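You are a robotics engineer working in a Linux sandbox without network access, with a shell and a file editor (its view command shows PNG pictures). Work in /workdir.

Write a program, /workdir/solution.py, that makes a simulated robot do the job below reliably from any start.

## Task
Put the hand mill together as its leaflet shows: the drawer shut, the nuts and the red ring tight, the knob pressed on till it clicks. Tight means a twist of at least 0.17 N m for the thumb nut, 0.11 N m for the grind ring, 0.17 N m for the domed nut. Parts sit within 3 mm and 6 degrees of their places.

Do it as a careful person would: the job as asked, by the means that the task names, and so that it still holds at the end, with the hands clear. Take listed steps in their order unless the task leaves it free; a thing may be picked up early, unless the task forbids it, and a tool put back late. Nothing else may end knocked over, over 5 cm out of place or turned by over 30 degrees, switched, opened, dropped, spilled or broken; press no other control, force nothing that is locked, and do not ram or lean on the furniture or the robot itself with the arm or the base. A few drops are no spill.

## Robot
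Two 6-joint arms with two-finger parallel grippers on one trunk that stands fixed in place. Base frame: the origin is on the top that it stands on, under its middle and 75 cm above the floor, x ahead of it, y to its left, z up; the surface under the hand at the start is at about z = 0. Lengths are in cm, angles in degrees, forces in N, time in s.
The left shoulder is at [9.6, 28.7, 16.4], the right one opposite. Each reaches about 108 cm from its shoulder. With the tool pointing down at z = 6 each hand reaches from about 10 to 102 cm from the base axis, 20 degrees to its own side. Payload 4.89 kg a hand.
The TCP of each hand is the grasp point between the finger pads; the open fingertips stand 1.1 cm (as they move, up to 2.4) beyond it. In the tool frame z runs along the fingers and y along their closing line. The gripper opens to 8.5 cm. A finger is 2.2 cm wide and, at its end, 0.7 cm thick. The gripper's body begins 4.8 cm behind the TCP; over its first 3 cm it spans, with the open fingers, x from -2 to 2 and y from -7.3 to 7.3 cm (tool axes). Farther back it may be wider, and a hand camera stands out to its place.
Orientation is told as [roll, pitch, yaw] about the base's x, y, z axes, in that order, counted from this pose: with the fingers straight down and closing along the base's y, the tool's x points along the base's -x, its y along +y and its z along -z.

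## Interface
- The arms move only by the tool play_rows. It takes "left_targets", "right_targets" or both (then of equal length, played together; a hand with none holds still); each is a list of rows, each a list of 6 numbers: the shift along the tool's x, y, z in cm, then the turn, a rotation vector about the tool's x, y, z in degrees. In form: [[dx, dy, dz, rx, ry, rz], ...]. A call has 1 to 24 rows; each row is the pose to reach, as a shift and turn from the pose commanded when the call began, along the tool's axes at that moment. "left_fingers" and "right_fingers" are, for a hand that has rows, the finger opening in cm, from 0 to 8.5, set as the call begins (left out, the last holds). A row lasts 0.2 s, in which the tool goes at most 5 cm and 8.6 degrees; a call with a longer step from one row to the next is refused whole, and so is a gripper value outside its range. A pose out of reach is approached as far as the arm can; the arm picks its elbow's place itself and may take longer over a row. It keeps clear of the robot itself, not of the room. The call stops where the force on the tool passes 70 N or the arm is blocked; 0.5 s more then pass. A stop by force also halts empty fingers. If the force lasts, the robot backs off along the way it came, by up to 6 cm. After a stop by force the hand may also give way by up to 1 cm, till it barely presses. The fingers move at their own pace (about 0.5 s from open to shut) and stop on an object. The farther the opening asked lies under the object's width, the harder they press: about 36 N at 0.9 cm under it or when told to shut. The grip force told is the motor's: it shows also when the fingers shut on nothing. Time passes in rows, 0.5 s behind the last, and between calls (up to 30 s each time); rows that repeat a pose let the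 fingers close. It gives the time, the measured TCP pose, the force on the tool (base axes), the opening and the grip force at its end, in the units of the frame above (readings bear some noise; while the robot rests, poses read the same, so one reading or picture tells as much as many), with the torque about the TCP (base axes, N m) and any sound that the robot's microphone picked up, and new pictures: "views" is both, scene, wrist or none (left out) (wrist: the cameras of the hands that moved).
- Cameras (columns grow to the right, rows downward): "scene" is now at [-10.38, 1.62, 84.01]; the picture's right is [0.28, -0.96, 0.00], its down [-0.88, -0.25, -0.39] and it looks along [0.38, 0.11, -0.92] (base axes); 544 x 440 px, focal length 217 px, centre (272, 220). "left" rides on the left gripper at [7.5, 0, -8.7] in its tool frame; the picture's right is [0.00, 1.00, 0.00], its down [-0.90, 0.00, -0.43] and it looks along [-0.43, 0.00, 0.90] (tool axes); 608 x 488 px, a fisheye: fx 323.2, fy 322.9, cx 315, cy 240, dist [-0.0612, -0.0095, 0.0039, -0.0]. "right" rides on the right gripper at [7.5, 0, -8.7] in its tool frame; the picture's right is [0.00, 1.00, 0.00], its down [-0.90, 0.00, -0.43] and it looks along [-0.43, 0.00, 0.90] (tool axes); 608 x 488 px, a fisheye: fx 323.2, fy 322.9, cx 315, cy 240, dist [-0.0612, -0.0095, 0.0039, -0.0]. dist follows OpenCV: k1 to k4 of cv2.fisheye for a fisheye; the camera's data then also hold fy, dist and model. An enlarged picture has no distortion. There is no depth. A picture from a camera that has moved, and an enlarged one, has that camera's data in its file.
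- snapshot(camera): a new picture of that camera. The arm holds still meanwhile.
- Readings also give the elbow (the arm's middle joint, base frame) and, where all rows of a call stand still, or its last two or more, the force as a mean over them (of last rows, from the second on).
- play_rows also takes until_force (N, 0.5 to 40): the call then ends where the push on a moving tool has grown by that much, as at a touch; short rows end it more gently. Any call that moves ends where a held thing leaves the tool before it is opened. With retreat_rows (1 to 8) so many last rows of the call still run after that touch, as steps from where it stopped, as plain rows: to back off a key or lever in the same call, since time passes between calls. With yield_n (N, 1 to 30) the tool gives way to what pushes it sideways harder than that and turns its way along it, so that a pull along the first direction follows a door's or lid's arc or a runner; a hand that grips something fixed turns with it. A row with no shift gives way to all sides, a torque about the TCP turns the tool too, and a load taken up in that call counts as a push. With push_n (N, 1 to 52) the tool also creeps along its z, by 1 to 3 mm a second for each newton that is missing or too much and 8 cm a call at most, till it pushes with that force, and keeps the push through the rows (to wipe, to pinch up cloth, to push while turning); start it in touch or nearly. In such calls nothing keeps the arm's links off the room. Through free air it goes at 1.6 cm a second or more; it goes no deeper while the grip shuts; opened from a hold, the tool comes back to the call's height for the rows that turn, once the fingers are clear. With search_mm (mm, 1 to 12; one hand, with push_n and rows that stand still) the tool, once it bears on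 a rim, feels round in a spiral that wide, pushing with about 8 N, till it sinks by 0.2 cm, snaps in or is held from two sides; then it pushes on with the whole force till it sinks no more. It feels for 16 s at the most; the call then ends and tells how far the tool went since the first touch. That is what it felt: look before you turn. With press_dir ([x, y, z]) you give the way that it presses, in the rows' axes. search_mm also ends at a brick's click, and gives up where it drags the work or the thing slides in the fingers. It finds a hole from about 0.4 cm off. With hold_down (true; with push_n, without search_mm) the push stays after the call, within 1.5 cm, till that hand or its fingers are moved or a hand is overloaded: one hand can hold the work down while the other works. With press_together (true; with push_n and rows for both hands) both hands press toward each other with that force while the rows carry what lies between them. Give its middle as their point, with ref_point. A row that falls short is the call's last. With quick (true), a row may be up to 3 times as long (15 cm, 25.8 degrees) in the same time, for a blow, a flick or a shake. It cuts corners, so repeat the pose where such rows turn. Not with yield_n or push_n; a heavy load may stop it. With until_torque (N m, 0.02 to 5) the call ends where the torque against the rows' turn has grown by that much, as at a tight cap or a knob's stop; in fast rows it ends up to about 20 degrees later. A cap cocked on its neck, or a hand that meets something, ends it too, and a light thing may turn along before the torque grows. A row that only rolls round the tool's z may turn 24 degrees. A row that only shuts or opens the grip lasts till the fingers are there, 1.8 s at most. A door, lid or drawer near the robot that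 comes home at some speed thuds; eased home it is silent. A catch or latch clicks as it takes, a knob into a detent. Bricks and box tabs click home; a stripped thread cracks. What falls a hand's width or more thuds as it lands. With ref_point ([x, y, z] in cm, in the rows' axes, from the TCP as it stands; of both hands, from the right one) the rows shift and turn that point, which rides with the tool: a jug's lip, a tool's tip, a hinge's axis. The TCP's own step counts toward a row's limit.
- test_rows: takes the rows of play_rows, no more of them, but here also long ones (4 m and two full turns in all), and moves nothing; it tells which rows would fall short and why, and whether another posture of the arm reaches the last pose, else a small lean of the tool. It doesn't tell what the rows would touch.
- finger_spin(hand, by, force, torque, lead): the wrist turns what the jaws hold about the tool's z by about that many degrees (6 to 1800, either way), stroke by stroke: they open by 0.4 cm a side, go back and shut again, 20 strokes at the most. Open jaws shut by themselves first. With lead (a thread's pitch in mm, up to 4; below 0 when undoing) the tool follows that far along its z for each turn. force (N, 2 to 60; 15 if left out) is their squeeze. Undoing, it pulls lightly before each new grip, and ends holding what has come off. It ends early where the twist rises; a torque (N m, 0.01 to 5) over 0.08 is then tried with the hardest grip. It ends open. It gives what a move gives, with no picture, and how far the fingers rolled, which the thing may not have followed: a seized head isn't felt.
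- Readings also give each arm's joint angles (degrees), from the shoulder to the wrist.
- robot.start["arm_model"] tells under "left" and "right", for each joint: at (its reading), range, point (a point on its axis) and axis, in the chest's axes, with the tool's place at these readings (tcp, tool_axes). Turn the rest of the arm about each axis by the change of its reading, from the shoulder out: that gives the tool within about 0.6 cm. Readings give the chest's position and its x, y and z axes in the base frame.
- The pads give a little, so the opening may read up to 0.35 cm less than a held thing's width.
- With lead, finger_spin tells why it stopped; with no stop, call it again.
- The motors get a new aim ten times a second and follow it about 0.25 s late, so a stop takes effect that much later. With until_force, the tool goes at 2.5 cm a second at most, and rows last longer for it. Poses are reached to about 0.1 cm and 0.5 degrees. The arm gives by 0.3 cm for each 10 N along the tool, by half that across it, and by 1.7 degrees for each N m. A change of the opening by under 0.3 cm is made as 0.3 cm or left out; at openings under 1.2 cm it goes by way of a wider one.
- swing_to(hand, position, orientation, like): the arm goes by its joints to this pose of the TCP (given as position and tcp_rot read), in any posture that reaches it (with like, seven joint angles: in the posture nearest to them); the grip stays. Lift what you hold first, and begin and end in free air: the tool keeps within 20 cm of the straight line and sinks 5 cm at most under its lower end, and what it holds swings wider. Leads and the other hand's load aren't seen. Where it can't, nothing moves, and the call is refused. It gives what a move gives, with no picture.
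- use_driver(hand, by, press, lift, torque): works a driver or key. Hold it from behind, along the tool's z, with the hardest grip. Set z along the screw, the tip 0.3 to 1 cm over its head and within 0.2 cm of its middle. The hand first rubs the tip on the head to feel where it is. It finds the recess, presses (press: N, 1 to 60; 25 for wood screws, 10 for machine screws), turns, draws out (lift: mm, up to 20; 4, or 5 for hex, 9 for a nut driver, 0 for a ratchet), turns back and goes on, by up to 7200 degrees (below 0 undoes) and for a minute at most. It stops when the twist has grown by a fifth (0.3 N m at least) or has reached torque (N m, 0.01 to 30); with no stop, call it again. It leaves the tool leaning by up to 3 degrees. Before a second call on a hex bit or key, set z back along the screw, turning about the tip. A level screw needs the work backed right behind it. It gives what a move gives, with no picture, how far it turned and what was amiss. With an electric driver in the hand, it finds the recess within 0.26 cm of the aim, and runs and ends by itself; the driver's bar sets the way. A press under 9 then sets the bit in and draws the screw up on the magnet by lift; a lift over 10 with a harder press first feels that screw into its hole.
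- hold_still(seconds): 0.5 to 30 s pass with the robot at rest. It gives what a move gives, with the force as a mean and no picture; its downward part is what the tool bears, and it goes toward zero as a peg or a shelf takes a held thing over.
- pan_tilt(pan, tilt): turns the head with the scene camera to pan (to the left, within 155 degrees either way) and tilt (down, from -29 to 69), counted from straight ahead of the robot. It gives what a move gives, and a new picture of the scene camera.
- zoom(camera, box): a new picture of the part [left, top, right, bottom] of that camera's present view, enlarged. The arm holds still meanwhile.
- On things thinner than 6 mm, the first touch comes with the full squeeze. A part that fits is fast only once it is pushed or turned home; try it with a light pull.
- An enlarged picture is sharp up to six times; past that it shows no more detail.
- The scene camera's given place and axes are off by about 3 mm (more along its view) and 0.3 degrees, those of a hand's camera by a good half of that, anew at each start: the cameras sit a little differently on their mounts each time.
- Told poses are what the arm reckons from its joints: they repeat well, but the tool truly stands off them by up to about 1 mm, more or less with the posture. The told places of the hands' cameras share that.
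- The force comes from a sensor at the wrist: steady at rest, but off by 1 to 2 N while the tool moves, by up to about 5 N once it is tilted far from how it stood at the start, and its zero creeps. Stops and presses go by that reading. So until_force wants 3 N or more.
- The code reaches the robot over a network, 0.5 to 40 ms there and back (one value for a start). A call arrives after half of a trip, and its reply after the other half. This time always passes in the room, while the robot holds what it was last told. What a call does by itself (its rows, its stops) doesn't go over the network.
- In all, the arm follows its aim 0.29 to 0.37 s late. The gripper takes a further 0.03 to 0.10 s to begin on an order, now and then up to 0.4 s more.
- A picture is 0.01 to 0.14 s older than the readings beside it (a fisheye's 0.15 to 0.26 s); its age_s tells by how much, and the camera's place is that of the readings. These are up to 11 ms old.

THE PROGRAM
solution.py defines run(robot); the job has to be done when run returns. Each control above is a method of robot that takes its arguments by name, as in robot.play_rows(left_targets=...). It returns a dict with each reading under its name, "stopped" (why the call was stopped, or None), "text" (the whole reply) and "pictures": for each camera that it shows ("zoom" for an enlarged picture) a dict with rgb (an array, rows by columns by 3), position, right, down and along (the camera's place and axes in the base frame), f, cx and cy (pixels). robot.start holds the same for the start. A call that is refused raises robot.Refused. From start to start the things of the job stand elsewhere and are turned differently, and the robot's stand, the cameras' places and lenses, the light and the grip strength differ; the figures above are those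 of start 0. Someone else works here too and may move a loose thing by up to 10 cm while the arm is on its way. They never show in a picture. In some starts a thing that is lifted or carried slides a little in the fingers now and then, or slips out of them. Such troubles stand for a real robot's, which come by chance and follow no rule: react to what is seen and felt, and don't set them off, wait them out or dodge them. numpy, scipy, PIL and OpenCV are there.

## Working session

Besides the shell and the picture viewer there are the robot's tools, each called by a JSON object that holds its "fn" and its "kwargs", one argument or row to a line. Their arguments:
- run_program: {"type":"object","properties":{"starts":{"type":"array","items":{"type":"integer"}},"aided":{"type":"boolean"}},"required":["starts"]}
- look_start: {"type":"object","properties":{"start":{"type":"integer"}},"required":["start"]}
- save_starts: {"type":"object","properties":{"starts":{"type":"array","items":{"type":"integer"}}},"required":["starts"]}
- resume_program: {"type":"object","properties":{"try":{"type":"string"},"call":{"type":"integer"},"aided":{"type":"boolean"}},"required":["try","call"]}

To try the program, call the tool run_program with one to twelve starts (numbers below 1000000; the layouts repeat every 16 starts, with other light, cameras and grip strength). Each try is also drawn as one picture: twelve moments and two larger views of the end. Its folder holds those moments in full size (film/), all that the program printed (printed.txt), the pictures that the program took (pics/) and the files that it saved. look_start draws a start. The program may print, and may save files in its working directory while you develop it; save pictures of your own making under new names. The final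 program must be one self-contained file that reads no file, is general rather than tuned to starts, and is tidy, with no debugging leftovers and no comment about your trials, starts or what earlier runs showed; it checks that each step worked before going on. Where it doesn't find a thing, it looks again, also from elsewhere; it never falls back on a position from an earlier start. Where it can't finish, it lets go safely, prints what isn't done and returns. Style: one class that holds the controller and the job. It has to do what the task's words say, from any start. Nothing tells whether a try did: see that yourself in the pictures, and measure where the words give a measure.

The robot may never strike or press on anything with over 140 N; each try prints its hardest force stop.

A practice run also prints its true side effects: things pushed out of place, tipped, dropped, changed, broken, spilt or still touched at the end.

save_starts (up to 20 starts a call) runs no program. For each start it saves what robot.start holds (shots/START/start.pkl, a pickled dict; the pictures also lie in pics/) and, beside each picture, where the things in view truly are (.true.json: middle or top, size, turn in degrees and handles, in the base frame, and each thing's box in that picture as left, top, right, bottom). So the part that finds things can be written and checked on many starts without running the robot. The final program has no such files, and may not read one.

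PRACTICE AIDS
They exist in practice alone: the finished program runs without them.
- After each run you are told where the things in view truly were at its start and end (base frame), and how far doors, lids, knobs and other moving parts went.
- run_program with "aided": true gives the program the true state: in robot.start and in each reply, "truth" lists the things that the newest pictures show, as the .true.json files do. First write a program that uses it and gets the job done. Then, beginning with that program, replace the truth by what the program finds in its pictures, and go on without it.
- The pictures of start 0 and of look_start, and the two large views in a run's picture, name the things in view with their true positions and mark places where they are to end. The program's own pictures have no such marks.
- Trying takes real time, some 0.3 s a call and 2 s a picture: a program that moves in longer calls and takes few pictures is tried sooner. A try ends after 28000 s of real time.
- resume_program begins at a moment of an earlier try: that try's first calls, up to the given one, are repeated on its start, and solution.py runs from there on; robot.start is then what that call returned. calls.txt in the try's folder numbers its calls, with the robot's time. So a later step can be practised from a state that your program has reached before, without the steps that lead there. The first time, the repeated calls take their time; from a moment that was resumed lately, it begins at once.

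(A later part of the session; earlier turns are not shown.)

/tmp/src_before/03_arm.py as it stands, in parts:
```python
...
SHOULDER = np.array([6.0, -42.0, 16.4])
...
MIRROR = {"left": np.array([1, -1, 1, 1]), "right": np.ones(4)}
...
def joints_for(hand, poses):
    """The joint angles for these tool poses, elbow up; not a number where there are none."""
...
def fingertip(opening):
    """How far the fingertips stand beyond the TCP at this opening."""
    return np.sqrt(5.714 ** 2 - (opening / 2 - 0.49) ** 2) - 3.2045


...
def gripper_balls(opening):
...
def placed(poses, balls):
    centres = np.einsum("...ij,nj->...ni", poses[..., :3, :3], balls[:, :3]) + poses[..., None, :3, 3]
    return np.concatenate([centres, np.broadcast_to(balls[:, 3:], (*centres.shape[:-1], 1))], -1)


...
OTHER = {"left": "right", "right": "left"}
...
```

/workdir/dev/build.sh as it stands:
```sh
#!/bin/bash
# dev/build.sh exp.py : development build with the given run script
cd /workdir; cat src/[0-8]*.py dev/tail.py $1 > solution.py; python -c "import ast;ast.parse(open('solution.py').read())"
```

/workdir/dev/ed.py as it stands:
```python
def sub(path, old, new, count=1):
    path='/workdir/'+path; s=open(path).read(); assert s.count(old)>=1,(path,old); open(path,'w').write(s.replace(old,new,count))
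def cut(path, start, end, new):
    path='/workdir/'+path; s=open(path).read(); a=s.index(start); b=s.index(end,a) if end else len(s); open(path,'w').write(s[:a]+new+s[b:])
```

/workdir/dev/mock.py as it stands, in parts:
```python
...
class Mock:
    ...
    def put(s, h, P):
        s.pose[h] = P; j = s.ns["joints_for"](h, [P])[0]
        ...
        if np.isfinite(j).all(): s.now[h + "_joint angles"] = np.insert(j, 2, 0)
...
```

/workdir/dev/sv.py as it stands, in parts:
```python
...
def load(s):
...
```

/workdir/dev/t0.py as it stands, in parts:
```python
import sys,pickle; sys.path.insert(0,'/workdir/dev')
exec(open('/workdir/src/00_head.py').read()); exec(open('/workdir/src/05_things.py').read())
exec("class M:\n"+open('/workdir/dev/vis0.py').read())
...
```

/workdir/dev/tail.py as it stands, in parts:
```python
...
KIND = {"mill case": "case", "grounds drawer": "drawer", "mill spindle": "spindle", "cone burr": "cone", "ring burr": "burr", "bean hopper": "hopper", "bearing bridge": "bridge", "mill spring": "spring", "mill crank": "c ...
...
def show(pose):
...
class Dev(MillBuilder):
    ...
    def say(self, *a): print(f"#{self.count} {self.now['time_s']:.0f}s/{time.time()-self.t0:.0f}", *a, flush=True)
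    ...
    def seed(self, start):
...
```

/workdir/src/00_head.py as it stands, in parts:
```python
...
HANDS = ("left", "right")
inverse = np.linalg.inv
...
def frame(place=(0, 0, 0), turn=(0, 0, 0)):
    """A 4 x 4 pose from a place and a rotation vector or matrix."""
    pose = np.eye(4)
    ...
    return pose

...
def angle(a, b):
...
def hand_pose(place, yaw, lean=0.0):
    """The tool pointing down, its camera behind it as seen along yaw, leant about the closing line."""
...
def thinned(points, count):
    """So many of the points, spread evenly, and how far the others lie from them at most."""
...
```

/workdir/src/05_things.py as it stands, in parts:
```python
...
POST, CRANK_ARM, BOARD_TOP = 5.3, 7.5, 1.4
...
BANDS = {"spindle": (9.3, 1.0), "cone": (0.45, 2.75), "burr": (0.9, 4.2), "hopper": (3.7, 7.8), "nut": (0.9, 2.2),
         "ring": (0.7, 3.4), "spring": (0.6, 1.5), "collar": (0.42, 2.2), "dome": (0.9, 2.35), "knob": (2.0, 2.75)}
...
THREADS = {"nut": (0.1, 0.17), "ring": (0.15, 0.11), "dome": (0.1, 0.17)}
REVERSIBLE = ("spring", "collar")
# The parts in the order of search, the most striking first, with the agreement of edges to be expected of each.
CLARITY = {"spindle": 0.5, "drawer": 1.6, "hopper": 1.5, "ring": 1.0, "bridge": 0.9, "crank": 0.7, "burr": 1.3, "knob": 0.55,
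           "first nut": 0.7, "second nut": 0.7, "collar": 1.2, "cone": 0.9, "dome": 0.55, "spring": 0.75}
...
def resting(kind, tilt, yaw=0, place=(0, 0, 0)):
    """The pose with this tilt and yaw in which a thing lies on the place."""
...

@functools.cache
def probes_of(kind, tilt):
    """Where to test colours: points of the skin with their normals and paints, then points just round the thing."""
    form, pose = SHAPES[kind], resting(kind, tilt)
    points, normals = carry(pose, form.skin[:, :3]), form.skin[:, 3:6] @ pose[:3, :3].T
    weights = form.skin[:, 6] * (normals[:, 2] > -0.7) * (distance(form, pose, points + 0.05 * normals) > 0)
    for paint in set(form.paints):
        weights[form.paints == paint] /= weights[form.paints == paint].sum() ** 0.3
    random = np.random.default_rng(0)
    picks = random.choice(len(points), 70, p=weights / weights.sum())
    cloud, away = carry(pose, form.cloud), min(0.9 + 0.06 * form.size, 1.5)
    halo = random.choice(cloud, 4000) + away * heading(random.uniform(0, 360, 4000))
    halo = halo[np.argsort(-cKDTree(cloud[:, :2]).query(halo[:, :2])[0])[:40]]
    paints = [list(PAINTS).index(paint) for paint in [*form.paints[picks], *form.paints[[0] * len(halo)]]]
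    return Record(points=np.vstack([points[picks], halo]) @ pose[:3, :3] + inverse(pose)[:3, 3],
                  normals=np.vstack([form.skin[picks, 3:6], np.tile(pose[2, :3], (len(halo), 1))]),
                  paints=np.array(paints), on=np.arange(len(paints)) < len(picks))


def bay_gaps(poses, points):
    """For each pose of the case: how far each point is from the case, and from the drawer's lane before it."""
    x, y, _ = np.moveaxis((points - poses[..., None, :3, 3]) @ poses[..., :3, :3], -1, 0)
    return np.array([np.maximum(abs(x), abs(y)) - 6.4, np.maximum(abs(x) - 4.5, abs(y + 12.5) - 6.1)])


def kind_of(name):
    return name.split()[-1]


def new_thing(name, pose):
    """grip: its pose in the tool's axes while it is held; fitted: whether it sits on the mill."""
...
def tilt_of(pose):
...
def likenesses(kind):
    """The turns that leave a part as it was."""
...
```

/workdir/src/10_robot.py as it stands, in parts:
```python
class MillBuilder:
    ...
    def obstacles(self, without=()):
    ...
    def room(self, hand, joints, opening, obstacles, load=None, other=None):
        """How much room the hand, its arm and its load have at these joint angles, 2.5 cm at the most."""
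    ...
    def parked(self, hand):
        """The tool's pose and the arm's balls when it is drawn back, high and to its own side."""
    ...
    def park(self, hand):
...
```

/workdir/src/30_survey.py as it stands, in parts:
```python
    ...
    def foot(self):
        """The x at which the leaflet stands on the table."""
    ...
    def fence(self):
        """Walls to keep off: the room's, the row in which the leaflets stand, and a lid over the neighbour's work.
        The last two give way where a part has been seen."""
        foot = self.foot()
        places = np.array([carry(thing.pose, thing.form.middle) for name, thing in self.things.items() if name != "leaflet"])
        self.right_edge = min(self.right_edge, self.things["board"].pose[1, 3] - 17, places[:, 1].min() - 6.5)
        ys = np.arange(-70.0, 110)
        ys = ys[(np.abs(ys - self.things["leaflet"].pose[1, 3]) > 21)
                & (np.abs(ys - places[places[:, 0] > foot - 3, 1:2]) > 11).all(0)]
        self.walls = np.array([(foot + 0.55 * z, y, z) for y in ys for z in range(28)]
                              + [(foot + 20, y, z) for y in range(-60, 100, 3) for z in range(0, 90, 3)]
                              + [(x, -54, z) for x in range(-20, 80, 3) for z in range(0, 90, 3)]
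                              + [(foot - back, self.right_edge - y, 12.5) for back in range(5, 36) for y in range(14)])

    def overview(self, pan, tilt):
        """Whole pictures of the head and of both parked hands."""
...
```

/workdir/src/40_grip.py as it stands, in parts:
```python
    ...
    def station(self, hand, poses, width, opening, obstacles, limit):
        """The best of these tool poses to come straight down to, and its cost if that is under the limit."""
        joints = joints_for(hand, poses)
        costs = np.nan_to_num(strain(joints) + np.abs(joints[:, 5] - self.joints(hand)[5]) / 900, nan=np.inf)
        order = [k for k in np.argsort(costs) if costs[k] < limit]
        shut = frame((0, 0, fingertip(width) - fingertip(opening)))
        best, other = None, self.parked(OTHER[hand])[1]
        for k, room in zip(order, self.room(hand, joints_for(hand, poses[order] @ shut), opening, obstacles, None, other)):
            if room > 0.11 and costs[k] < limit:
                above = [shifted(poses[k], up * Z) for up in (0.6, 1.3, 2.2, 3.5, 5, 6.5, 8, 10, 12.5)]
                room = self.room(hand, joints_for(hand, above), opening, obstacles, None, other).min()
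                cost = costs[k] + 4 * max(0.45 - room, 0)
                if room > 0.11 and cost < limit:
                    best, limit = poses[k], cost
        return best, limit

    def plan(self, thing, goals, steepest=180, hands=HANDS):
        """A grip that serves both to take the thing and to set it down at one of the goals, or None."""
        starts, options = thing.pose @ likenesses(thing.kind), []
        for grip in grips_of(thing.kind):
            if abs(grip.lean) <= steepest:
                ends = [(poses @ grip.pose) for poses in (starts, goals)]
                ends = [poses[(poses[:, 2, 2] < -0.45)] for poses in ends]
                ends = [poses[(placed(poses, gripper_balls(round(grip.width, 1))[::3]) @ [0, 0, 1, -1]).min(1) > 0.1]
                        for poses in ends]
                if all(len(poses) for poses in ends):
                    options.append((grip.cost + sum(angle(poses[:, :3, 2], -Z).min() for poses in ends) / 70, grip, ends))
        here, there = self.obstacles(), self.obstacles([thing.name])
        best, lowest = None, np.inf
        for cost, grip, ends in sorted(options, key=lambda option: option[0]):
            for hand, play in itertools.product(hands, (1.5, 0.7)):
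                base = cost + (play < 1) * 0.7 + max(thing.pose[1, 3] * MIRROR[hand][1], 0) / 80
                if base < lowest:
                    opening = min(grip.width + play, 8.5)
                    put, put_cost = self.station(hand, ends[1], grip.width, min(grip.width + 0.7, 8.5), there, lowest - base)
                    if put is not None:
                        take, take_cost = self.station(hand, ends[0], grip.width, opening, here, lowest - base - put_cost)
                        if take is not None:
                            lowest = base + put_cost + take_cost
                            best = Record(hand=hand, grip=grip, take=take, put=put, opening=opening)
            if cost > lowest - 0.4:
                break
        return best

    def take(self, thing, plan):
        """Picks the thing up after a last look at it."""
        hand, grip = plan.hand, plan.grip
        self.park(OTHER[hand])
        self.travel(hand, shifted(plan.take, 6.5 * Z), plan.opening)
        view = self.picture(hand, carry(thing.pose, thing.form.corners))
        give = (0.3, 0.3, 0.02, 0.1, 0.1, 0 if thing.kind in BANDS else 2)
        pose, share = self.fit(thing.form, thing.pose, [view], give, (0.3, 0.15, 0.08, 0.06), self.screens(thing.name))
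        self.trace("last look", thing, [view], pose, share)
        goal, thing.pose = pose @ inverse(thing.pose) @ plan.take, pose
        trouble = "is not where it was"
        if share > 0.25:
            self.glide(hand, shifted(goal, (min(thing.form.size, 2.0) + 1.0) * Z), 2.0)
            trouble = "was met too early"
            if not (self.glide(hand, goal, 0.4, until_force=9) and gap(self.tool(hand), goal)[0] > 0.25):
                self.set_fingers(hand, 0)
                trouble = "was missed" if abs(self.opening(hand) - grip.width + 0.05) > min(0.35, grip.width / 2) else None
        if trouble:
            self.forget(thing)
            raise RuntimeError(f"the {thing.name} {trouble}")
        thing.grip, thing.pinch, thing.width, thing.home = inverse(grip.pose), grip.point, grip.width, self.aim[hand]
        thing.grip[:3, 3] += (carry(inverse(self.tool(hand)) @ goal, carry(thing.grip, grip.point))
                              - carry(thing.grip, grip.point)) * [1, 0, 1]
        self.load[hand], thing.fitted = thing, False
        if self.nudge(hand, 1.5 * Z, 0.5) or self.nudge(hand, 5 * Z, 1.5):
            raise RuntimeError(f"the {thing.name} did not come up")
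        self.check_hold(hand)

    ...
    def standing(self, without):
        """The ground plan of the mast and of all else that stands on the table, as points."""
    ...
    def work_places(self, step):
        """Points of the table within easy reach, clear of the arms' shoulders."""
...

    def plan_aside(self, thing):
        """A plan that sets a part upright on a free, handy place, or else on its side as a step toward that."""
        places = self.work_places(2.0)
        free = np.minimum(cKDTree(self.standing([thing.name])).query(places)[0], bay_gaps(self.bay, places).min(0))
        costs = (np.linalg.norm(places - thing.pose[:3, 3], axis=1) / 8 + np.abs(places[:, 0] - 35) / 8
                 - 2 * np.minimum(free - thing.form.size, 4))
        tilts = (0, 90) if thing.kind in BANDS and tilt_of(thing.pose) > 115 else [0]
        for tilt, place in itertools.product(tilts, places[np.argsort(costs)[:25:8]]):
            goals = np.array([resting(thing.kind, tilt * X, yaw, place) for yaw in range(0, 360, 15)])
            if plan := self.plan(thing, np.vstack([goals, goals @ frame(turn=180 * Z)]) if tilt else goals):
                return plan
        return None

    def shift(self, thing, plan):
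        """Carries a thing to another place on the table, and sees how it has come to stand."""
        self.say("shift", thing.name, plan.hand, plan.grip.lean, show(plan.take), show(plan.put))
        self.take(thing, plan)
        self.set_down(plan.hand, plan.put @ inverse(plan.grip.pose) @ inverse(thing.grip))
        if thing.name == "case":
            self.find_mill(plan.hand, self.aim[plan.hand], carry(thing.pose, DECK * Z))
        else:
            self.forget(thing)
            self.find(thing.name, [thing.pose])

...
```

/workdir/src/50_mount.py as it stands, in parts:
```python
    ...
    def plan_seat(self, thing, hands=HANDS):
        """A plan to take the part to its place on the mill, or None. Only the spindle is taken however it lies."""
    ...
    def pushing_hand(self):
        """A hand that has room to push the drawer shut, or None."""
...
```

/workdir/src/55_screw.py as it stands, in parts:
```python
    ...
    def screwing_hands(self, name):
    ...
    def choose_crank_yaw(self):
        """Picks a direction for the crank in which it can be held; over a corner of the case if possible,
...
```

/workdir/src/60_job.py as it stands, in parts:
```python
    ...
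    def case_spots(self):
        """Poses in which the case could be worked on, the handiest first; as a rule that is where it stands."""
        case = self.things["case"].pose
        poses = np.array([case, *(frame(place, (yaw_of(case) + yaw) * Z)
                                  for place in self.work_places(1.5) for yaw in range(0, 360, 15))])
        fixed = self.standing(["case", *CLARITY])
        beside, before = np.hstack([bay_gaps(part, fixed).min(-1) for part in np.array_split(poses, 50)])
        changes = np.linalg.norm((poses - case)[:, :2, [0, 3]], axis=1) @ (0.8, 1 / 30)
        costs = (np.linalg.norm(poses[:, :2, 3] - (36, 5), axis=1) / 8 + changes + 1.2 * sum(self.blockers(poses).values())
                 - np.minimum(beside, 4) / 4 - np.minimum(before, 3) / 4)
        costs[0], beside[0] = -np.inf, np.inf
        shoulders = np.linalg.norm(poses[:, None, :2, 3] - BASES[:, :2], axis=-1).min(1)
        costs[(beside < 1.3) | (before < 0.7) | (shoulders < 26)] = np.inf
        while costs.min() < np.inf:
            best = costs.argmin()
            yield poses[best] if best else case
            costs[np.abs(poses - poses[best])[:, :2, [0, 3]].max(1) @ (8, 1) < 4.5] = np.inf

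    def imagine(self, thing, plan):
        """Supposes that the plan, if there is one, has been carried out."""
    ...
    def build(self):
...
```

```bash
cd /workdir && kill -- -$(cat /tmp/bash_jobs.1000/a4e3a7a52b68/pid); python - <<'E'
import sys; sys.path.insert(0,'dev')
from ed import sub,cut
cut('src/05_things.py','@functools.cache\ndef grips_of(kind):',None,'''@functools.cache
def grips_of(kind):
    """The ways to hold a part: the point between the pads, the width there, the tool's pose, and a cost.
    Those that cost MAKESHIFT or more only serve to set the part aside."""
    round_about = range(0, 360, 30)
    if kind in BANDS:
        height, width = BANDS[kind]
        spots = [(z * Z, 0, width, 0) for z in ((height, 6.5) if kind == "spindle" else [height])]
    elif kind == "case":
        spots = [((x, 0, 10.2), yaw, 1.18, 0.3 * (yaw % 180 != 90)) for x in (-POST, POST) for yaw in round_about]
    elif kind == "drawer":
        spots = [((x, -2.8, 2.8), yaw, 0.38, 0) for x in (-4.32, 4.32) for yaw in (90, 270)]
        spots += [((0, y, 2.8), yaw, width, MAKESHIFT) for y, width in ((4.68, 0.35), (-4.56, 0.58)) for yaw in (0, 180)]
    elif kind == "bridge":
        spots = [((x, 0, 0.4), yaw, 2.4, 0.1 * abs(x)) for x in (0, 2.9, -2.9) for yaw in (0, 180)]
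        spots += [(1.35 * Z, yaw, 1.65, MAKESHIFT) for yaw in round_about]
    else:
        spots = [((x, 0, 0.4), yaw, 1.16, 0.1 * (x - 2.6)) for x in (2.6, 4.0, 5.2) for yaw in (0, 180)]
        spots += [((CRANK_ARM, 0, 1.6), yaw, 0.6, MAKESHIFT) for yaw in round_about]
    grips = []
    for (point, yaw, width, cost), lean, depth, aside in itertools.product(
            spots, range(-180, 180, 15), (1.3, 0.9, 0.65, 0.45, 0.2, 0.05), (0, -0.55, 0.55)):
        if (lean % 180 or not aside) and (kind in BANDS or abs(lean) <= 45):
            grips.append(Record(point=np.array(point), width=width, lean=lean, cost=cost + 1.3 - depth + 0.5 * abs(aside),
                                pose=hand_pose(point, yaw, lean) @ frame((-aside, 0, depth - fingertip(width)))))
    return grips


''')
sub('src/05_things.py','REVERSIBLE =','MAKESHIFT = 2.0\nREVERSIBLE =')
E
cat > dev/t19.py <<'E'
exec("".join(open(f).read() for f in sorted(__import__('glob').glob('/workdir/src/[0-8]*.py')))+open('/workdir/dev/tail.py').read())
from mock import Mock
s=int(sys.argv[1]); name=sys.argv[2]
m=Mock(globals(),s); b=Dev(m)
for h in HANDS: b.park(h)
b.seed(s)
for t in json.load(open(f'/workdir/dev/truth/{s}.json')):
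    k=KIND.get(t['name'])
    if k and t['tilt']>3 and k!='collar':
        n=min((x for x in b.things.values() if x.kind==k),key=lambda x:np.linalg.norm(x.pose[:3,3]-t['centre'])); n.pose=resting(k,t['tilt']*X,t['yaw']+180*(s==14),(*t['centre'][:2],t['foot_top_z'][0]))
d=b.things[name]; print(show(d.pose), show(b.things['board'].pose)); obs=b.obstacles(); out=[]
for hand in HANDS:
    for g in grips_of(d.kind):
        P=d.pose@likenesses(d.kind)@g.pose; P=P[P[:,2,2]<-.45]
        if not len(P): continue
        op=g.width+.7; P=P@frame((0,0,fingertip(g.width)-fingertip(op)))
        r=b.room(hand,joints_for(hand,P),op,obs,None,b.parked(OTHER[hand])[1]); k=r.argmax()
        low=(placed(g.pose,gripper_balls(round(g.width,1)))@[0,0,1,-1]).min()
        out.append((round(r[k],2),hand,g.lean,round(g.cost,2),g.point,show(P[k]),f"upright low {low:.2f}"))
seen={}
for o in sorted(out,key=lambda o:-o[0]):
    key=(o[1],abs(o[2]),float(o[-1].split()[-1])>.1)
    if key not in seen and o[0]>-.3: seen[key]=1; print(*o)
E
python dev/t19.py 14 "first nut" | head -30;  python dev/t19.py 14 "crank" | head -8; python dev/t19.py 14 dome | head -20
```

```text
[41.80 5.00 0.76 y180.0 t90.0] [34.80 -6.50 0.00 y-90.0 t0.0]
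0.42 left -90 1.25 [0.  0.  0.9] [41.80 5.90 3.14 y-90.0 t180.0] upright low -9.10
0.42 right -90 1.25 [0.  0.  0.9] [41.80 5.90 3.14 y-90.0 t180.0] upright low -9.10
0.41 left -105 1.52 [0.  0.  0.9] [41.80 5.82 3.20 y-90.0 t165.0] upright low -11.66
0.41 left -75 1.25 [0.  0.  0.9] [41.80 6.52 3.06 y-90.0 t165.0] upright low -5.69
0.41 right -105 1.52 [0.  0.  0.9] [41.80 5.82 3.20 y-90.0 t165.0] upright low -11.66
0.41 right -75 1.25 [0.  0.  0.9] [41.80 6.52 3.06 y-90.0 t165.0] upright low -5.69
0.4 left -120 1.52 [0.  0.  0.9] [41.80 5.19 3.09 y-90.0 t150.0] upright low -14.05
0.4 right -120 1.52 [0.  0.  0.9] [41.80 5.19 3.09 y-90.0 t150.0] upright low -14.05
0.38 left -60 1.52 [0.  0.  0.9] [41.80 6.61 3.09 y-90.0 t150.0] upright low -2.43
0.38 right -60 1.52 [0.  0.  0.9] [41.80 6.61 3.09 y-90.0 t150.0] upright low -2.43
0.19 left 135 1.38 [0.  0.  0.9] [41.80 4.71 2.72 y90.0 t135.0] upright low -14.12
0.01 right -135 1.52 [0.  0.  0.9] [42.34 4.61 2.76 y-104.5 t133.1] upright low -15.55
[26.21 -19.51 0.00 y111.0 t0.0] [34.80 -6.50 0.00 y-90.0 t0.0]
0.39 left 0 3.25 [7.5 0.  1.6] [23.52 -12.51 4.06 y-69.0 t180.0] upright low 1.55
0.39 right 0 3.25 [7.5 0.  1.6] [23.52 -12.51 4.06 y-69.0 t180.0] upright low 1.55
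0.37 left 15 3.37 [7.5 0.  1.6] [23.50 -12.44 3.97 y-69.0 t165.0] upright low 1.34
0.37 right -15 3.37 [7.5 0.  1.6] [23.54 -12.57 3.97 y-69.0 t165.0] upright low 1.34
0.36 left 30 3.52 [7.5 0.  1.6] [23.25 -11.80 4.00 y-69.0 t150.0] upright low 1.41
0.36 left 45 3.37 [7.5 0.  1.6] [23.07 -11.35 3.62 y-69.0 t135.0] upright low 1.21
0.36 right -30 3.52 [7.5 0.  1.6] [23.79 -13.21 4.00 y-69.0 t150.0] upright low 1.41
[21.90 -6.70 1.70 y-38.0 t180.0] [34.80 -6.50 0.00 y-90.0 t0.0]
0.35 left -180 0.85 [0.  0.  0.9] [21.90 -6.70 2.76 y112.0 t180.0] upright low -19.02
0.35 left -165 1.1 [0.  0.  0.9] [21.45 -6.35 2.94 y-38.0 t165.0] upright low -18.71
0.35 right -180 0.85 [0.  0.  0.9] [21.90 -6.70 2.76 y-38.0 t180.0] upright low -19.02
0.35 right -165 1.1 [0.  0.  0.9] [22.11 -7.23 2.94 y112.0 t165.0] upright low -18.71
0.34 left -150 1.38 [0.  0.  0.9] [22.28 -7.20 2.99 y127.0 t150.0] upright low -17.36
0.34 left -135 1.38 [0.  0.  0.9] [22.61 -7.64 2.76 y127.0 t135.0] upright low -16.22
0.34 right -150 1.38 [0.  0.  0.9] [21.66 -6.11 2.99 y-68.0 t150.0] upright low -17.36
0.34 right -135 1.38 [0.  0.  0.9] [22.83 -7.42 2.76 y142.0 t135.0] upright low -16.22
0.21 right -120 1.38 [0.  0.  0.9] [20.91 -5.39 2.38 y-53.0 t120.0] upright low -14.93
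0.13 left -120 1.52 [0.  0.  0.9] [23.66 -6.95 2.46 y172.0 t120.0] upright low -15.00
```

```bash
cd /workdir && python - <<'E'
import sys; sys.path.insert(0,'dev')
from ed import sub,cut
cut('src/40_grip.py','    def plan(self, thing, goals','    def take(self','''    def plan(self, thing, goals, steepest=180, hands=HANDS, worst=MAKESHIFT):
        """A grip that serves both to take the thing and to set it down at one of the goals, or None."""
        starts, options = thing.pose @ likenesses(thing.kind), []
        for grip in grips_of(thing.kind):
            if abs(grip.lean) <= steepest and grip.cost < worst:
                ends = [(poses @ grip.pose) for poses in (starts, goals)]
                ends = [poses[(poses[:, 2, 2] < -0.45)] for poses in ends]
                ends = [poses[(placed(poses, gripper_balls(round(grip.width, 1))[::3]) @ [0, 0, 1, -1]).min(1) > 0.1]
                        for poses in ends]
                if all(len(poses) for poses in ends):
                    options.append((grip.cost + sum(angle(poses[:, :3, 2], -Z).min() for poses in ends) / 70, grip, ends))
        obstacles = self.obstacles(), self.obstacles([thing.name])
        best, lowest = None, np.inf
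        for least, grip, ends in sorted(options, key=lambda option: option[0]):
            for hand, play in itertools.product(hands, (1.5, 0.7)):
                cost, found = least + (play < 1) * 0.7 + max(thing.pose[1, 3] * MIRROR[hand][1], 0) / 80, {}
                openings = min(grip.width + play, 8.5), min(grip.width + 0.7, 8.5)
                for end in (0, 1) if len(starts) < len(goals) else (1, 0):
                    if cost < lowest:
                        found[end], more = self.station(hand, ends[end], grip.width, openings[end], obstacles[end], lowest - cost)
                        cost += more
                if cost < lowest:
                    best, lowest = Record(hand=hand, grip=grip, take=found[0], put=found[1], opening=openings[0]), cost
            if least > lowest - 0.4:
                break
        return best

''')
sub('src/40_grip.py','''                    best, limit = poses[k], cost
        return best, limit''','''                    best, limit = poses[k], cost
        return best, np.inf if best is None else limit''')
sub('src/40_grip.py','''to come straight down to, and its cost if that is under the limit."""''','''to come straight down to, and its cost, if that is under the limit."""''')
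cut('src/40_grip.py','        tilts = (0, 90) if','    def shift(self','''        places = thinned(places[np.argsort(costs)[:12]], 4)[0]
        for tilt in (0, 90, 180)[:1 + (thing.kind in BANDS) * int(tilt_of(thing.pose) / 70)]:
            goals = np.array([resting(thing.kind, tilt * X, yaw, place) for place in places for yaw in range(0, 360, 20)])
            if plan := self.plan(thing, np.vstack([goals, goals @ frame(turn=180 * Z)]) if tilt else goals, worst=np.inf):
                return plan
        return None

''')
sub('src/40_grip.py','''or else on its side as a step toward that."""''','''or else on its side or head as a step toward that."""''')
sub('src/40_grip.py','''        places = self.work_places(2.0)
''','''        places = self.work_places(2.0)
''')
E
cat > dev/t19.py <<'E'
exec("".join(open(f).read() for f in sorted(__import__('glob').glob('/workdir/src/[0-8]*.py')))+open('/workdir/dev/tail.py').read())
from mock import Mock
s=int(sys.argv[1])
m=Mock(globals(),s); b=Dev(m)
for h in HANDS: b.park(h)
b.seed(s)
for t in json.load(open(f'/workdir/dev/truth/{s}.json')):
    k=KIND.get(t['name'])
    if k and t['tilt']>3 and k!='collar':
        n=min((x for x in b.things.values() if x.kind==k),key=lambda x:np.linalg.norm(x.pose[:3,3]-t['centre'])); n.pose=resting(k,t['tilt']*X,t['yaw']+180*(s==14),(*t['centre'][:2],t['foot_top_z'][0]))
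b.bay=b.things['case'].pose; b.choose_crank_yaw(); print(b.crank_yaw)
def sp(p): return p and (p.hand,p.grip.lean,round(p.grip.cost,2),show(p.take),show(p.put@inverse(p.grip.pose)))
for name in sys.argv[2:]:
    d=b.things[name]
    for k in range(3):
        t0=time.time(); p=b.plan_seat(d); print(name,show(d.pose),'seat',sp(p),f"{time.time()-t0:.1f}s")
        if p: break
        t0=time.time(); p=b.imagine(d,b.plan_aside(d)); print('   aside',sp(p),f"{time.time()-t0:.1f}s")
        if not p: break
    if d.kind in THREADS: print(b.screwing_hands(name))
E
python dev/t19.py 14 "first nut" crank dome & python dev/t19.py 9 crank bridge > /tmp/o1; wait; cat /tmp/o1
```

```text
45
first nut [41.80 5.00 0.76 y180.0 t90.0] seat None 0.0s
   aside None 0.3s
['left', 'right']
crank [26.21 -19.51 0.00 y111.0 t0.0] seat ('left', 0, 2.0, '[23.52 -12.51 2.81 y111.0 t180.0]', '[38.60 22.30 16.30 y-129.0 t0.0]') 2.7s
dome [21.90 -6.70 1.70 y-38.0 t180.0] seat None 0.0s
   aside ('left', -180, 0.65, '[21.90 -6.70 2.62 y112.0 t180.0]', '[17.17 -12.50 1.70 y80.0 t180.0]') 0.9s
dome [17.17 -12.50 1.70 y80.0 t180.0] seat None 0.0s
   aside ('left', -180, 0.65, '[17.17 -12.50 2.62 y80.0 t180.0]', '[17.17 -12.50 1.70 y80.0 t180.0]') 0.8s
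dome [17.17 -12.50 1.70 y80.0 t180.0] seat None 0.0s
   aside ('left', -180, 0.65, '[17.17 -12.50 2.62 y80.0 t180.0]', '[17.17 -12.50 1.70 y80.0 t180.0]') 0.8s
['left', 'right']
45
crank [20.67 17.95 0.00 y-88.0 t0.0] seat None 11.1s
   aside ('left', 0, 2.65, '[20.93 10.45 3.46 y152.0 t180.0]', '[49.86 -0.85 0.00 y-140.0 t0.0]') 3.2s
crank [49.86 -0.85 0.00 y-140.0 t0.0] seat ('left', 0, 1.1, '[47.87 -2.53 2.71 y40.0 t180.0]', '[31.60 11.00 16.30 y-48.0 t0.0]') 0.1s
bridge [24.40 40.50 0.00 y-104.0 t0.0] seat None 7.9s
   aside ('left', 15, 3.1, '[24.98 40.36 3.57 y166.0 t165.0]', '[39.07 -13.20 0.00 y180.0 t0.0]') 4.8s
bridge [39.07 -13.20 0.00 y180.0 t0.0] seat ('right', 0, 1.1, '[39.07 -13.20 2.67 y180.0 t180.0]', '[31.60 11.00 11.80 y87.0 t0.0]') 0.1s
```

```bash
cd /workdir && python - <<'E'
import sys; sys.path.insert(0,'dev')
from ed import sub,cut
cut('src/40_grip.py','            goals = np.array([resting(thing.kind, tilt * X','                return plan','''            goals = np.array([resting(thing.kind, tilt * Y, yaw, place) @ frame(turn=spin * Z) for place in places
                              for yaw in range(0, 360, 20) for spin in (0, 180)[:1 + (tilt == 90)]])
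            if plan := self.plan(thing, goals, worst=np.inf):
''')
sub('src/05_things.py','cost=cost + 1.3 - depth + 0.5 * abs(aside)','cost=cost + (1.3 - depth) + abs(aside) / 2')
E
python dev/t19.py 14 "first nut" crank dome; time dev/two.sh dev/t18.py 11 13 15 5 7 9 2>&1 | cut -c1-200
```

```text
45
first nut [41.80 5.00 0.76 y180.0 t90.0] seat None 0.0s
   aside ('right', -90, 0.65, '[41.80 5.90 2.59 y-90.0 t180.0]', '[40.63 9.05 1.06 y40.0 t90.0]') 0.7s
first nut [40.63 9.05 1.06 y40.0 t90.0] seat None 0.0s
   aside ('right', -90, 0.4, '[41.32 9.63 2.64 y-140.0 t180.0]', '[40.63 9.05 1.06 y40.0 t90.0]') 0.8s
first nut [40.63 9.05 1.06 y40.0 t90.0] seat None 0.0s
   aside ('right', -90, 0.4, '[41.32 9.63 2.64 y-140.0 t180.0]', '[40.63 9.05 1.06 y40.0 t90.0]') 0.8s
['left', 'right']
crank [26.21 -19.51 0.00 y111.0 t0.0] seat None 7.4s
   aside ('left', 0, 2.0, '[23.52 -12.51 2.81 y111.0 t180.0]', '[50.99 -9.66 0.00 y120.0 t0.0]') 2.3s
crank [50.99 -9.66 0.00 y120.0 t0.0] seat ('right', 0, 1.1, '[49.69 -7.41 2.71 y120.0 t180.0]', '[38.60 22.30 16.30 y-129.0 t0.0]') 0.1s
dome [21.90 -6.70 1.70 y-38.0 t180.0] seat None 0.0s
   aside ('right', 150, 1.1, '[21.01 -6.00 2.76 y142.0 t150.0]', '[17.59 -9.76 1.17 y30.0 t90.0]') 0.7s
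dome [17.59 -9.76 1.17 y30.0 t90.0] seat None 0.0s
   aside ('left', -90, 0.4, '[17.14 -10.54 2.74 y60.0 t180.0]', '[21.02 -11.66 1.17 y-80.0 t90.0]') 0.7s
dome [21.02 -11.66 1.17 y-80.0 t90.0] seat None 0.0s
   aside ('left', -90, 0.4, '[21.18 -12.55 2.74 y100.0 t180.0]', '[21.02 -11.66 1.17 y-80.0 t90.0]') 0.8s
['left', 'right']
L11 [14.40 8.70 0.00 y12.0 t0.0]
    spot [17.73 12.50 0.00 y-93.0 t0.0] [('case', True)] ['drawer', 'dome']
    spot [32.73 12.50 0.00 y-93.0 t0.0] [('hopper', True), ('case', True)] ['drawer', 'dome']
    spot [17.73 11.00 0.00 y-168.0 t0.0] [('case', True)] ['drawer', 'dome']
    spot [28.23 12.50 0.00 y-93.0 t0.0] [('hopper', True), ('case', True)] ['drawer', 'dome']
    spot [16.23 12.50 0.00 y162.0 t0.0] [('case', True)] ['drawer', 'dome']
    spot [22.23 15.50 0.00 y57.0 t0.0] [('hopper', True), ('case', True)] ['drawer', 'dome']
    spot [16.23 9.50 0.00 y-108.0 t0.0] [('case', True)] ['drawer', 'dome']
    spot [23.73 15.50 0.00 y-48.0 t0.0] [('hopper', True), ('case', True)] ['drawer', 'dome']
    spot [22.23 14.00 0.00 y87.0 t0.0] [('hopper', True), ('case', True)] ['drawer', 'dome']
    spot [34.23 9.50 0.00 y-123.0 t0.0] [('hopper', True), ('case', True)] ['drawer', 'dome']
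    spot [19.23 14.00 0.00 y72.0 t0.0] [('hopper', True), ('case', True)] ['drawer', 'dome']
    spot [25.23 12.50 0.00 y-78.0 t0.0] [('hopper', True), ('case', True)] ['drawer', 'dome']
    spot [35.73 12.50 0.00 y-78.0 t0.0] [('hopper', True), ('case', True)] ['drawer', 'dome']
    spot [16.23 11.00 0.00 y-138.0 t0.0] [('case', True)] ['drawer', 'dome']
    shift case left [17.73 12.50 0.00 y-93.0 t0.0]
    crank 0 33s
L15 [36.80 10.10 0.00 y138.0 t0.0]
    spot [36.80 10.10 0.00 y138.0 t0.0] [] []
    crank 45 26s
L7 [26.90 24.40 0.00 y122.0 t0.0]
    spot [26.90 24.40 0.00 y122.0 t0.0] [] []
    crank -135 23s
L13 [36.70 10.90 0.00 y178.0 t0.0]
    spot [36.70 10.90 0.00 y178.0 t0.0] [('bridge', True), ('cone', True)] []
    shift bridge right [22.17 15.80 0.00 y60.0 t0.0]
    shift cone right [36.17 35.80 0.00 y60.0 t0.0]
    crank 45 34s
L5 [35.20 12.70 0.00 y23.0 t0.0]
    spot [32.03 17.00 0.00 y53.0 t0.0] [('case', True)] []
    shift case right [32.03 17.00 0.00 y53.0 t0.0]
    crank -45 44s
L9 [31.60 11.00 0.00 y-93.0 t0.0]
    spot [31.60 11.00 0.00 y-93.0 t0.0] [('crank', True)] []
    shift crank left [49.86 -0.85 0.00 y-140.0 t0.0]
    crank 45 59s
real	2m17.663s
user	3m35.823s
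sys	0m2.823s
```

```bash
cd /workdir && cat > dev/t21.py <<'E'
exec("".join(open(f).read() for f in sorted(__import__('glob').glob('/workdir/src/[0-8]*.py')))+open('/workdir/dev/tail.py').read())
from mock import Mock
for kind in ('nut','dome','ring','collar','cone','burr','spring','knob'):
    out=[]
    for g in grips_of(kind):
        balls=gripper_balls(round(g.width+.7,1)); shut=frame((0,0,fingertip(g.width)-fingertip(g.width+.7)))
        P=np.array([resting(kind,90*Y)@frame(turn=s*Z)@g.pose@shut for s in (0,180)]); P=P[P[:,2,2]<-.45]
        if len(P) and g.pose[2,2]<-.45:
            out.append((min((placed(P,balls)@[0,0,1,-1]).min(1).max(),(placed(g.pose@shut,balls)@[0,0,1,-1]).min()).round(2),g.lean,round(g.cost,2)))
    print(kind,[tuple(map(float,o)) for o in sorted(out,reverse=True)[:4]])
s=11
m=Mock(globals(),s); b=Dev(m)
for h in HANDS: b.park(h)
b.seed(s); print(b.foot(),b.right_edge)
for n in CLARITY: b.things.pop(n)
for x,y,yaw in ((17.7,12.5,-93),(25,12.5,-93),(32.7,12.5,-93),(22,14,90),(28,14,180),(30,5,180)):
    b.things['case'].pose=frame((x,y,0),yaw*Z); print(x,y,yaw,b.pushing_hand(),b.choose_crank_yaw(),b.screwing_hands('dome'),b.screwing_hands('first nut'))
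E
python dev/t21.py
```

```text
nut [(0.32, 60.0, 1.52), (0.23, 45.0, 1.25), (0.23, -45.0, 1.25), (0.21, -30.0, 1.25)]
dome [(0.43, 60.0, 1.52), (0.32, -30.0, 1.25), (0.3, 60.0, 1.38), (0.24, -30.0, 1.1)]
ring [(0.42, 45.0, 1.52), (0.42, -45.0, 1.52), (0.35, -30.0, 1.52), (0.33, 60.0, 1.52)]
collar [(0.05, 60.0, 1.52), (0.04, 45.0, 1.52), (0.04, -45.0, 1.52), (-0.03, 60.0, 1.38)]
cone [(0.17, 45.0, 1.52), (0.17, -45.0, 1.52), (0.08, 60.0, 1.52), (0.07, 45.0, 1.38)]
burr [(0.71, -30.0, 1.52), (0.62, 45.0, 1.52), (0.62, -45.0, 1.52), (0.58, -30.0, 1.38)]
spring [(-0.0, 60.0, 1.52), (-0.07, 45.0, 1.25), (-0.07, -45.0, 1.25), (-0.11, -30.0, 1.25)]
knob [(0.99, -30.0, 1.52), (0.95, 45.0, 1.52), (0.95, -45.0, 1.52), (0.91, -30.0, 1.38)]
44.73169872981077 -36.0
17.7 12.5 -93 left False ['left'] ['left']
25 12.5 -93 left False ['left'] ['left']
32.7 12.5 -93 left False ['left'] ['left']
22 14 90 None False ['left'] ['left']
28 14 180 None False ['left'] ['left']
30 5 180 left False ['left'] ['left']
```

```bash
cd /workdir && python - <<'E'
import sys; sys.path.insert(0,'dev')
from ed import sub,cut
sub('src/30_survey.py','''for back in range(5, 36) for y in range(14)])
''','''for back in range(5, 36) for y in range(14)])
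        self.walls = self.walls[np.linalg.norm(self.walls - SHOULDER, axis=1) > 24]
''')
cut('src/40_grip.py','    def plan_aside(self','    def shift(self','''    def plan_aside(self, thing):
        """A plan that sets a part upright on a free, handy place, or else on its side as a step toward that."""
        places, tilted = self.work_places(2.0), tilt_of(thing.pose) > 5
        free = np.minimum(cKDTree(self.standing([thing.name])).query(places)[0], bay_gaps(self.bay, places).min(0))
        costs = (np.linalg.norm(places - thing.pose[:3, 3], axis=1) / 12 + np.abs(places[:, 0] - 35) / 8
                 - 2 * np.minimum(free - thing.form.size, 4))
        places = thinned(places[np.argsort(costs)[:25 if tilted else 12]], 5)[0]

        def goals(tilt, places=places, yaws=range(0, 360, 20)):
            return np.array([resting(thing.kind, tilt * Y, yaw, place) @ frame(turn=spin * Z)
                             for place in places for yaw in yaws for spin in (0, 180)[:1 + (tilt > 0)]])

        def righting(thing):
            return self.plan(thing, goals(0), worst=np.inf) or tilted and self.plan(thing, goals(20))
        if (plan := righting(thing)) or thing.kind not in BANDS or tilt_of(thing.pose) < 70:
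            return plan
        for place, yaw in itertools.product(places, range(0, 360, 45)):
            sides = goals(90, [place], [yaw])
            if (plan := self.plan(thing, sides)) and righting(new_thing(thing.name, sides[0])):
                return plan
        return tilt_of(thing.pose) > 115 and self.plan(thing, goals(180))

''')
E
python dev/t19.py 14 "first nut" dome & python dev/t18.py 0 11 | cut -c1-200 > /tmp/o1; wait; cat /tmp/o1
```

```text
45
first nut [41.80 5.00 0.76 y180.0 t90.0] seat None 0.0s
   aside ('left', 75, 1.1, '[41.80 6.49 2.96 y90.0 t165.0]', '[27.21 9.26 0.24 y-80.0 t20.0]') 0.8s
first nut [27.21 9.26 0.24 y-80.0 t20.0] seat None 0.0s
   aside ('right', 0, 0.65, '[27.05 10.18 2.80 y-80.0 t160.0]', '[41.17 9.50 0.00 y40.0 t0.0]') 0.5s
first nut [41.17 9.50 0.00 y40.0 t0.0] seat ('right', 0, 0.65, '[41.17 9.50 2.73 y-140.0 t180.0]', '[33.33 21.75 13.20 y51.0 t0.0]') 0.1s
['left', 'right']
dome [21.90 -6.70 1.70 y-38.0 t180.0] seat None 0.0s
   aside ('right', -135, 1.25, '[20.87 -5.33 2.51 y-53.0 t135.0]', '[32.32 9.50 1.17 y0.0 t90.0]') 1.4s
dome [32.32 9.50 1.17 y0.0 t90.0] seat None 0.0s
   aside ('right', 60, 1.52, '[34.90 9.50 2.99 y-0.0 t150.0]', '[17.17 3.50 0.00 y20.0 t0.0]') 0.6s
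dome [17.17 3.50 0.00 y20.0 t0.0] seat ('right', 0, 0.65, '[17.17 3.50 2.72 y-115.0 t180.0]', '[38.60 22.30 17.60 y51.0 t0.0]') 0.1s
['left', 'right']
L11 [14.40 8.70 0.00 y12.0 t0.0]
    spot [17.73 12.50 0.00 y-93.0 t0.0] [('case', True)] []
    shift case right [17.73 12.50 0.00 y-93.0 t0.0]
    crank 45 22s
```

```bash
cd /workdir && python - <<'E'
import sys; sys.path.insert(0,'dev')
from ed import sub,cut
sub('src/60_job.py','(36, 5), axis=1) / 8 + changes + 1.2 * sum','(36, 8), axis=1) / 6 + changes + sum')
E
cat > dev/e8.py <<'E'
def logged(b):
    out, sys.stdout = sys.stdout, open("log.txt", "w")
    try: b.build()
    except Exception: traceback.print_exc(file=sys.stdout)
    b.say("END"); sys.stdout.close(); sys.stdout = out
    print("".join(l[:110].rstrip() + "\n" for l in open("log.txt") if l.startswith(("trying", "Stopped", "The hand", "Traceback")) or "Error" in l)[-900:])
def run(robot): logged(Dev(robot))
E
dev/build.sh dev/e8.py
```

```text
(no output)
```

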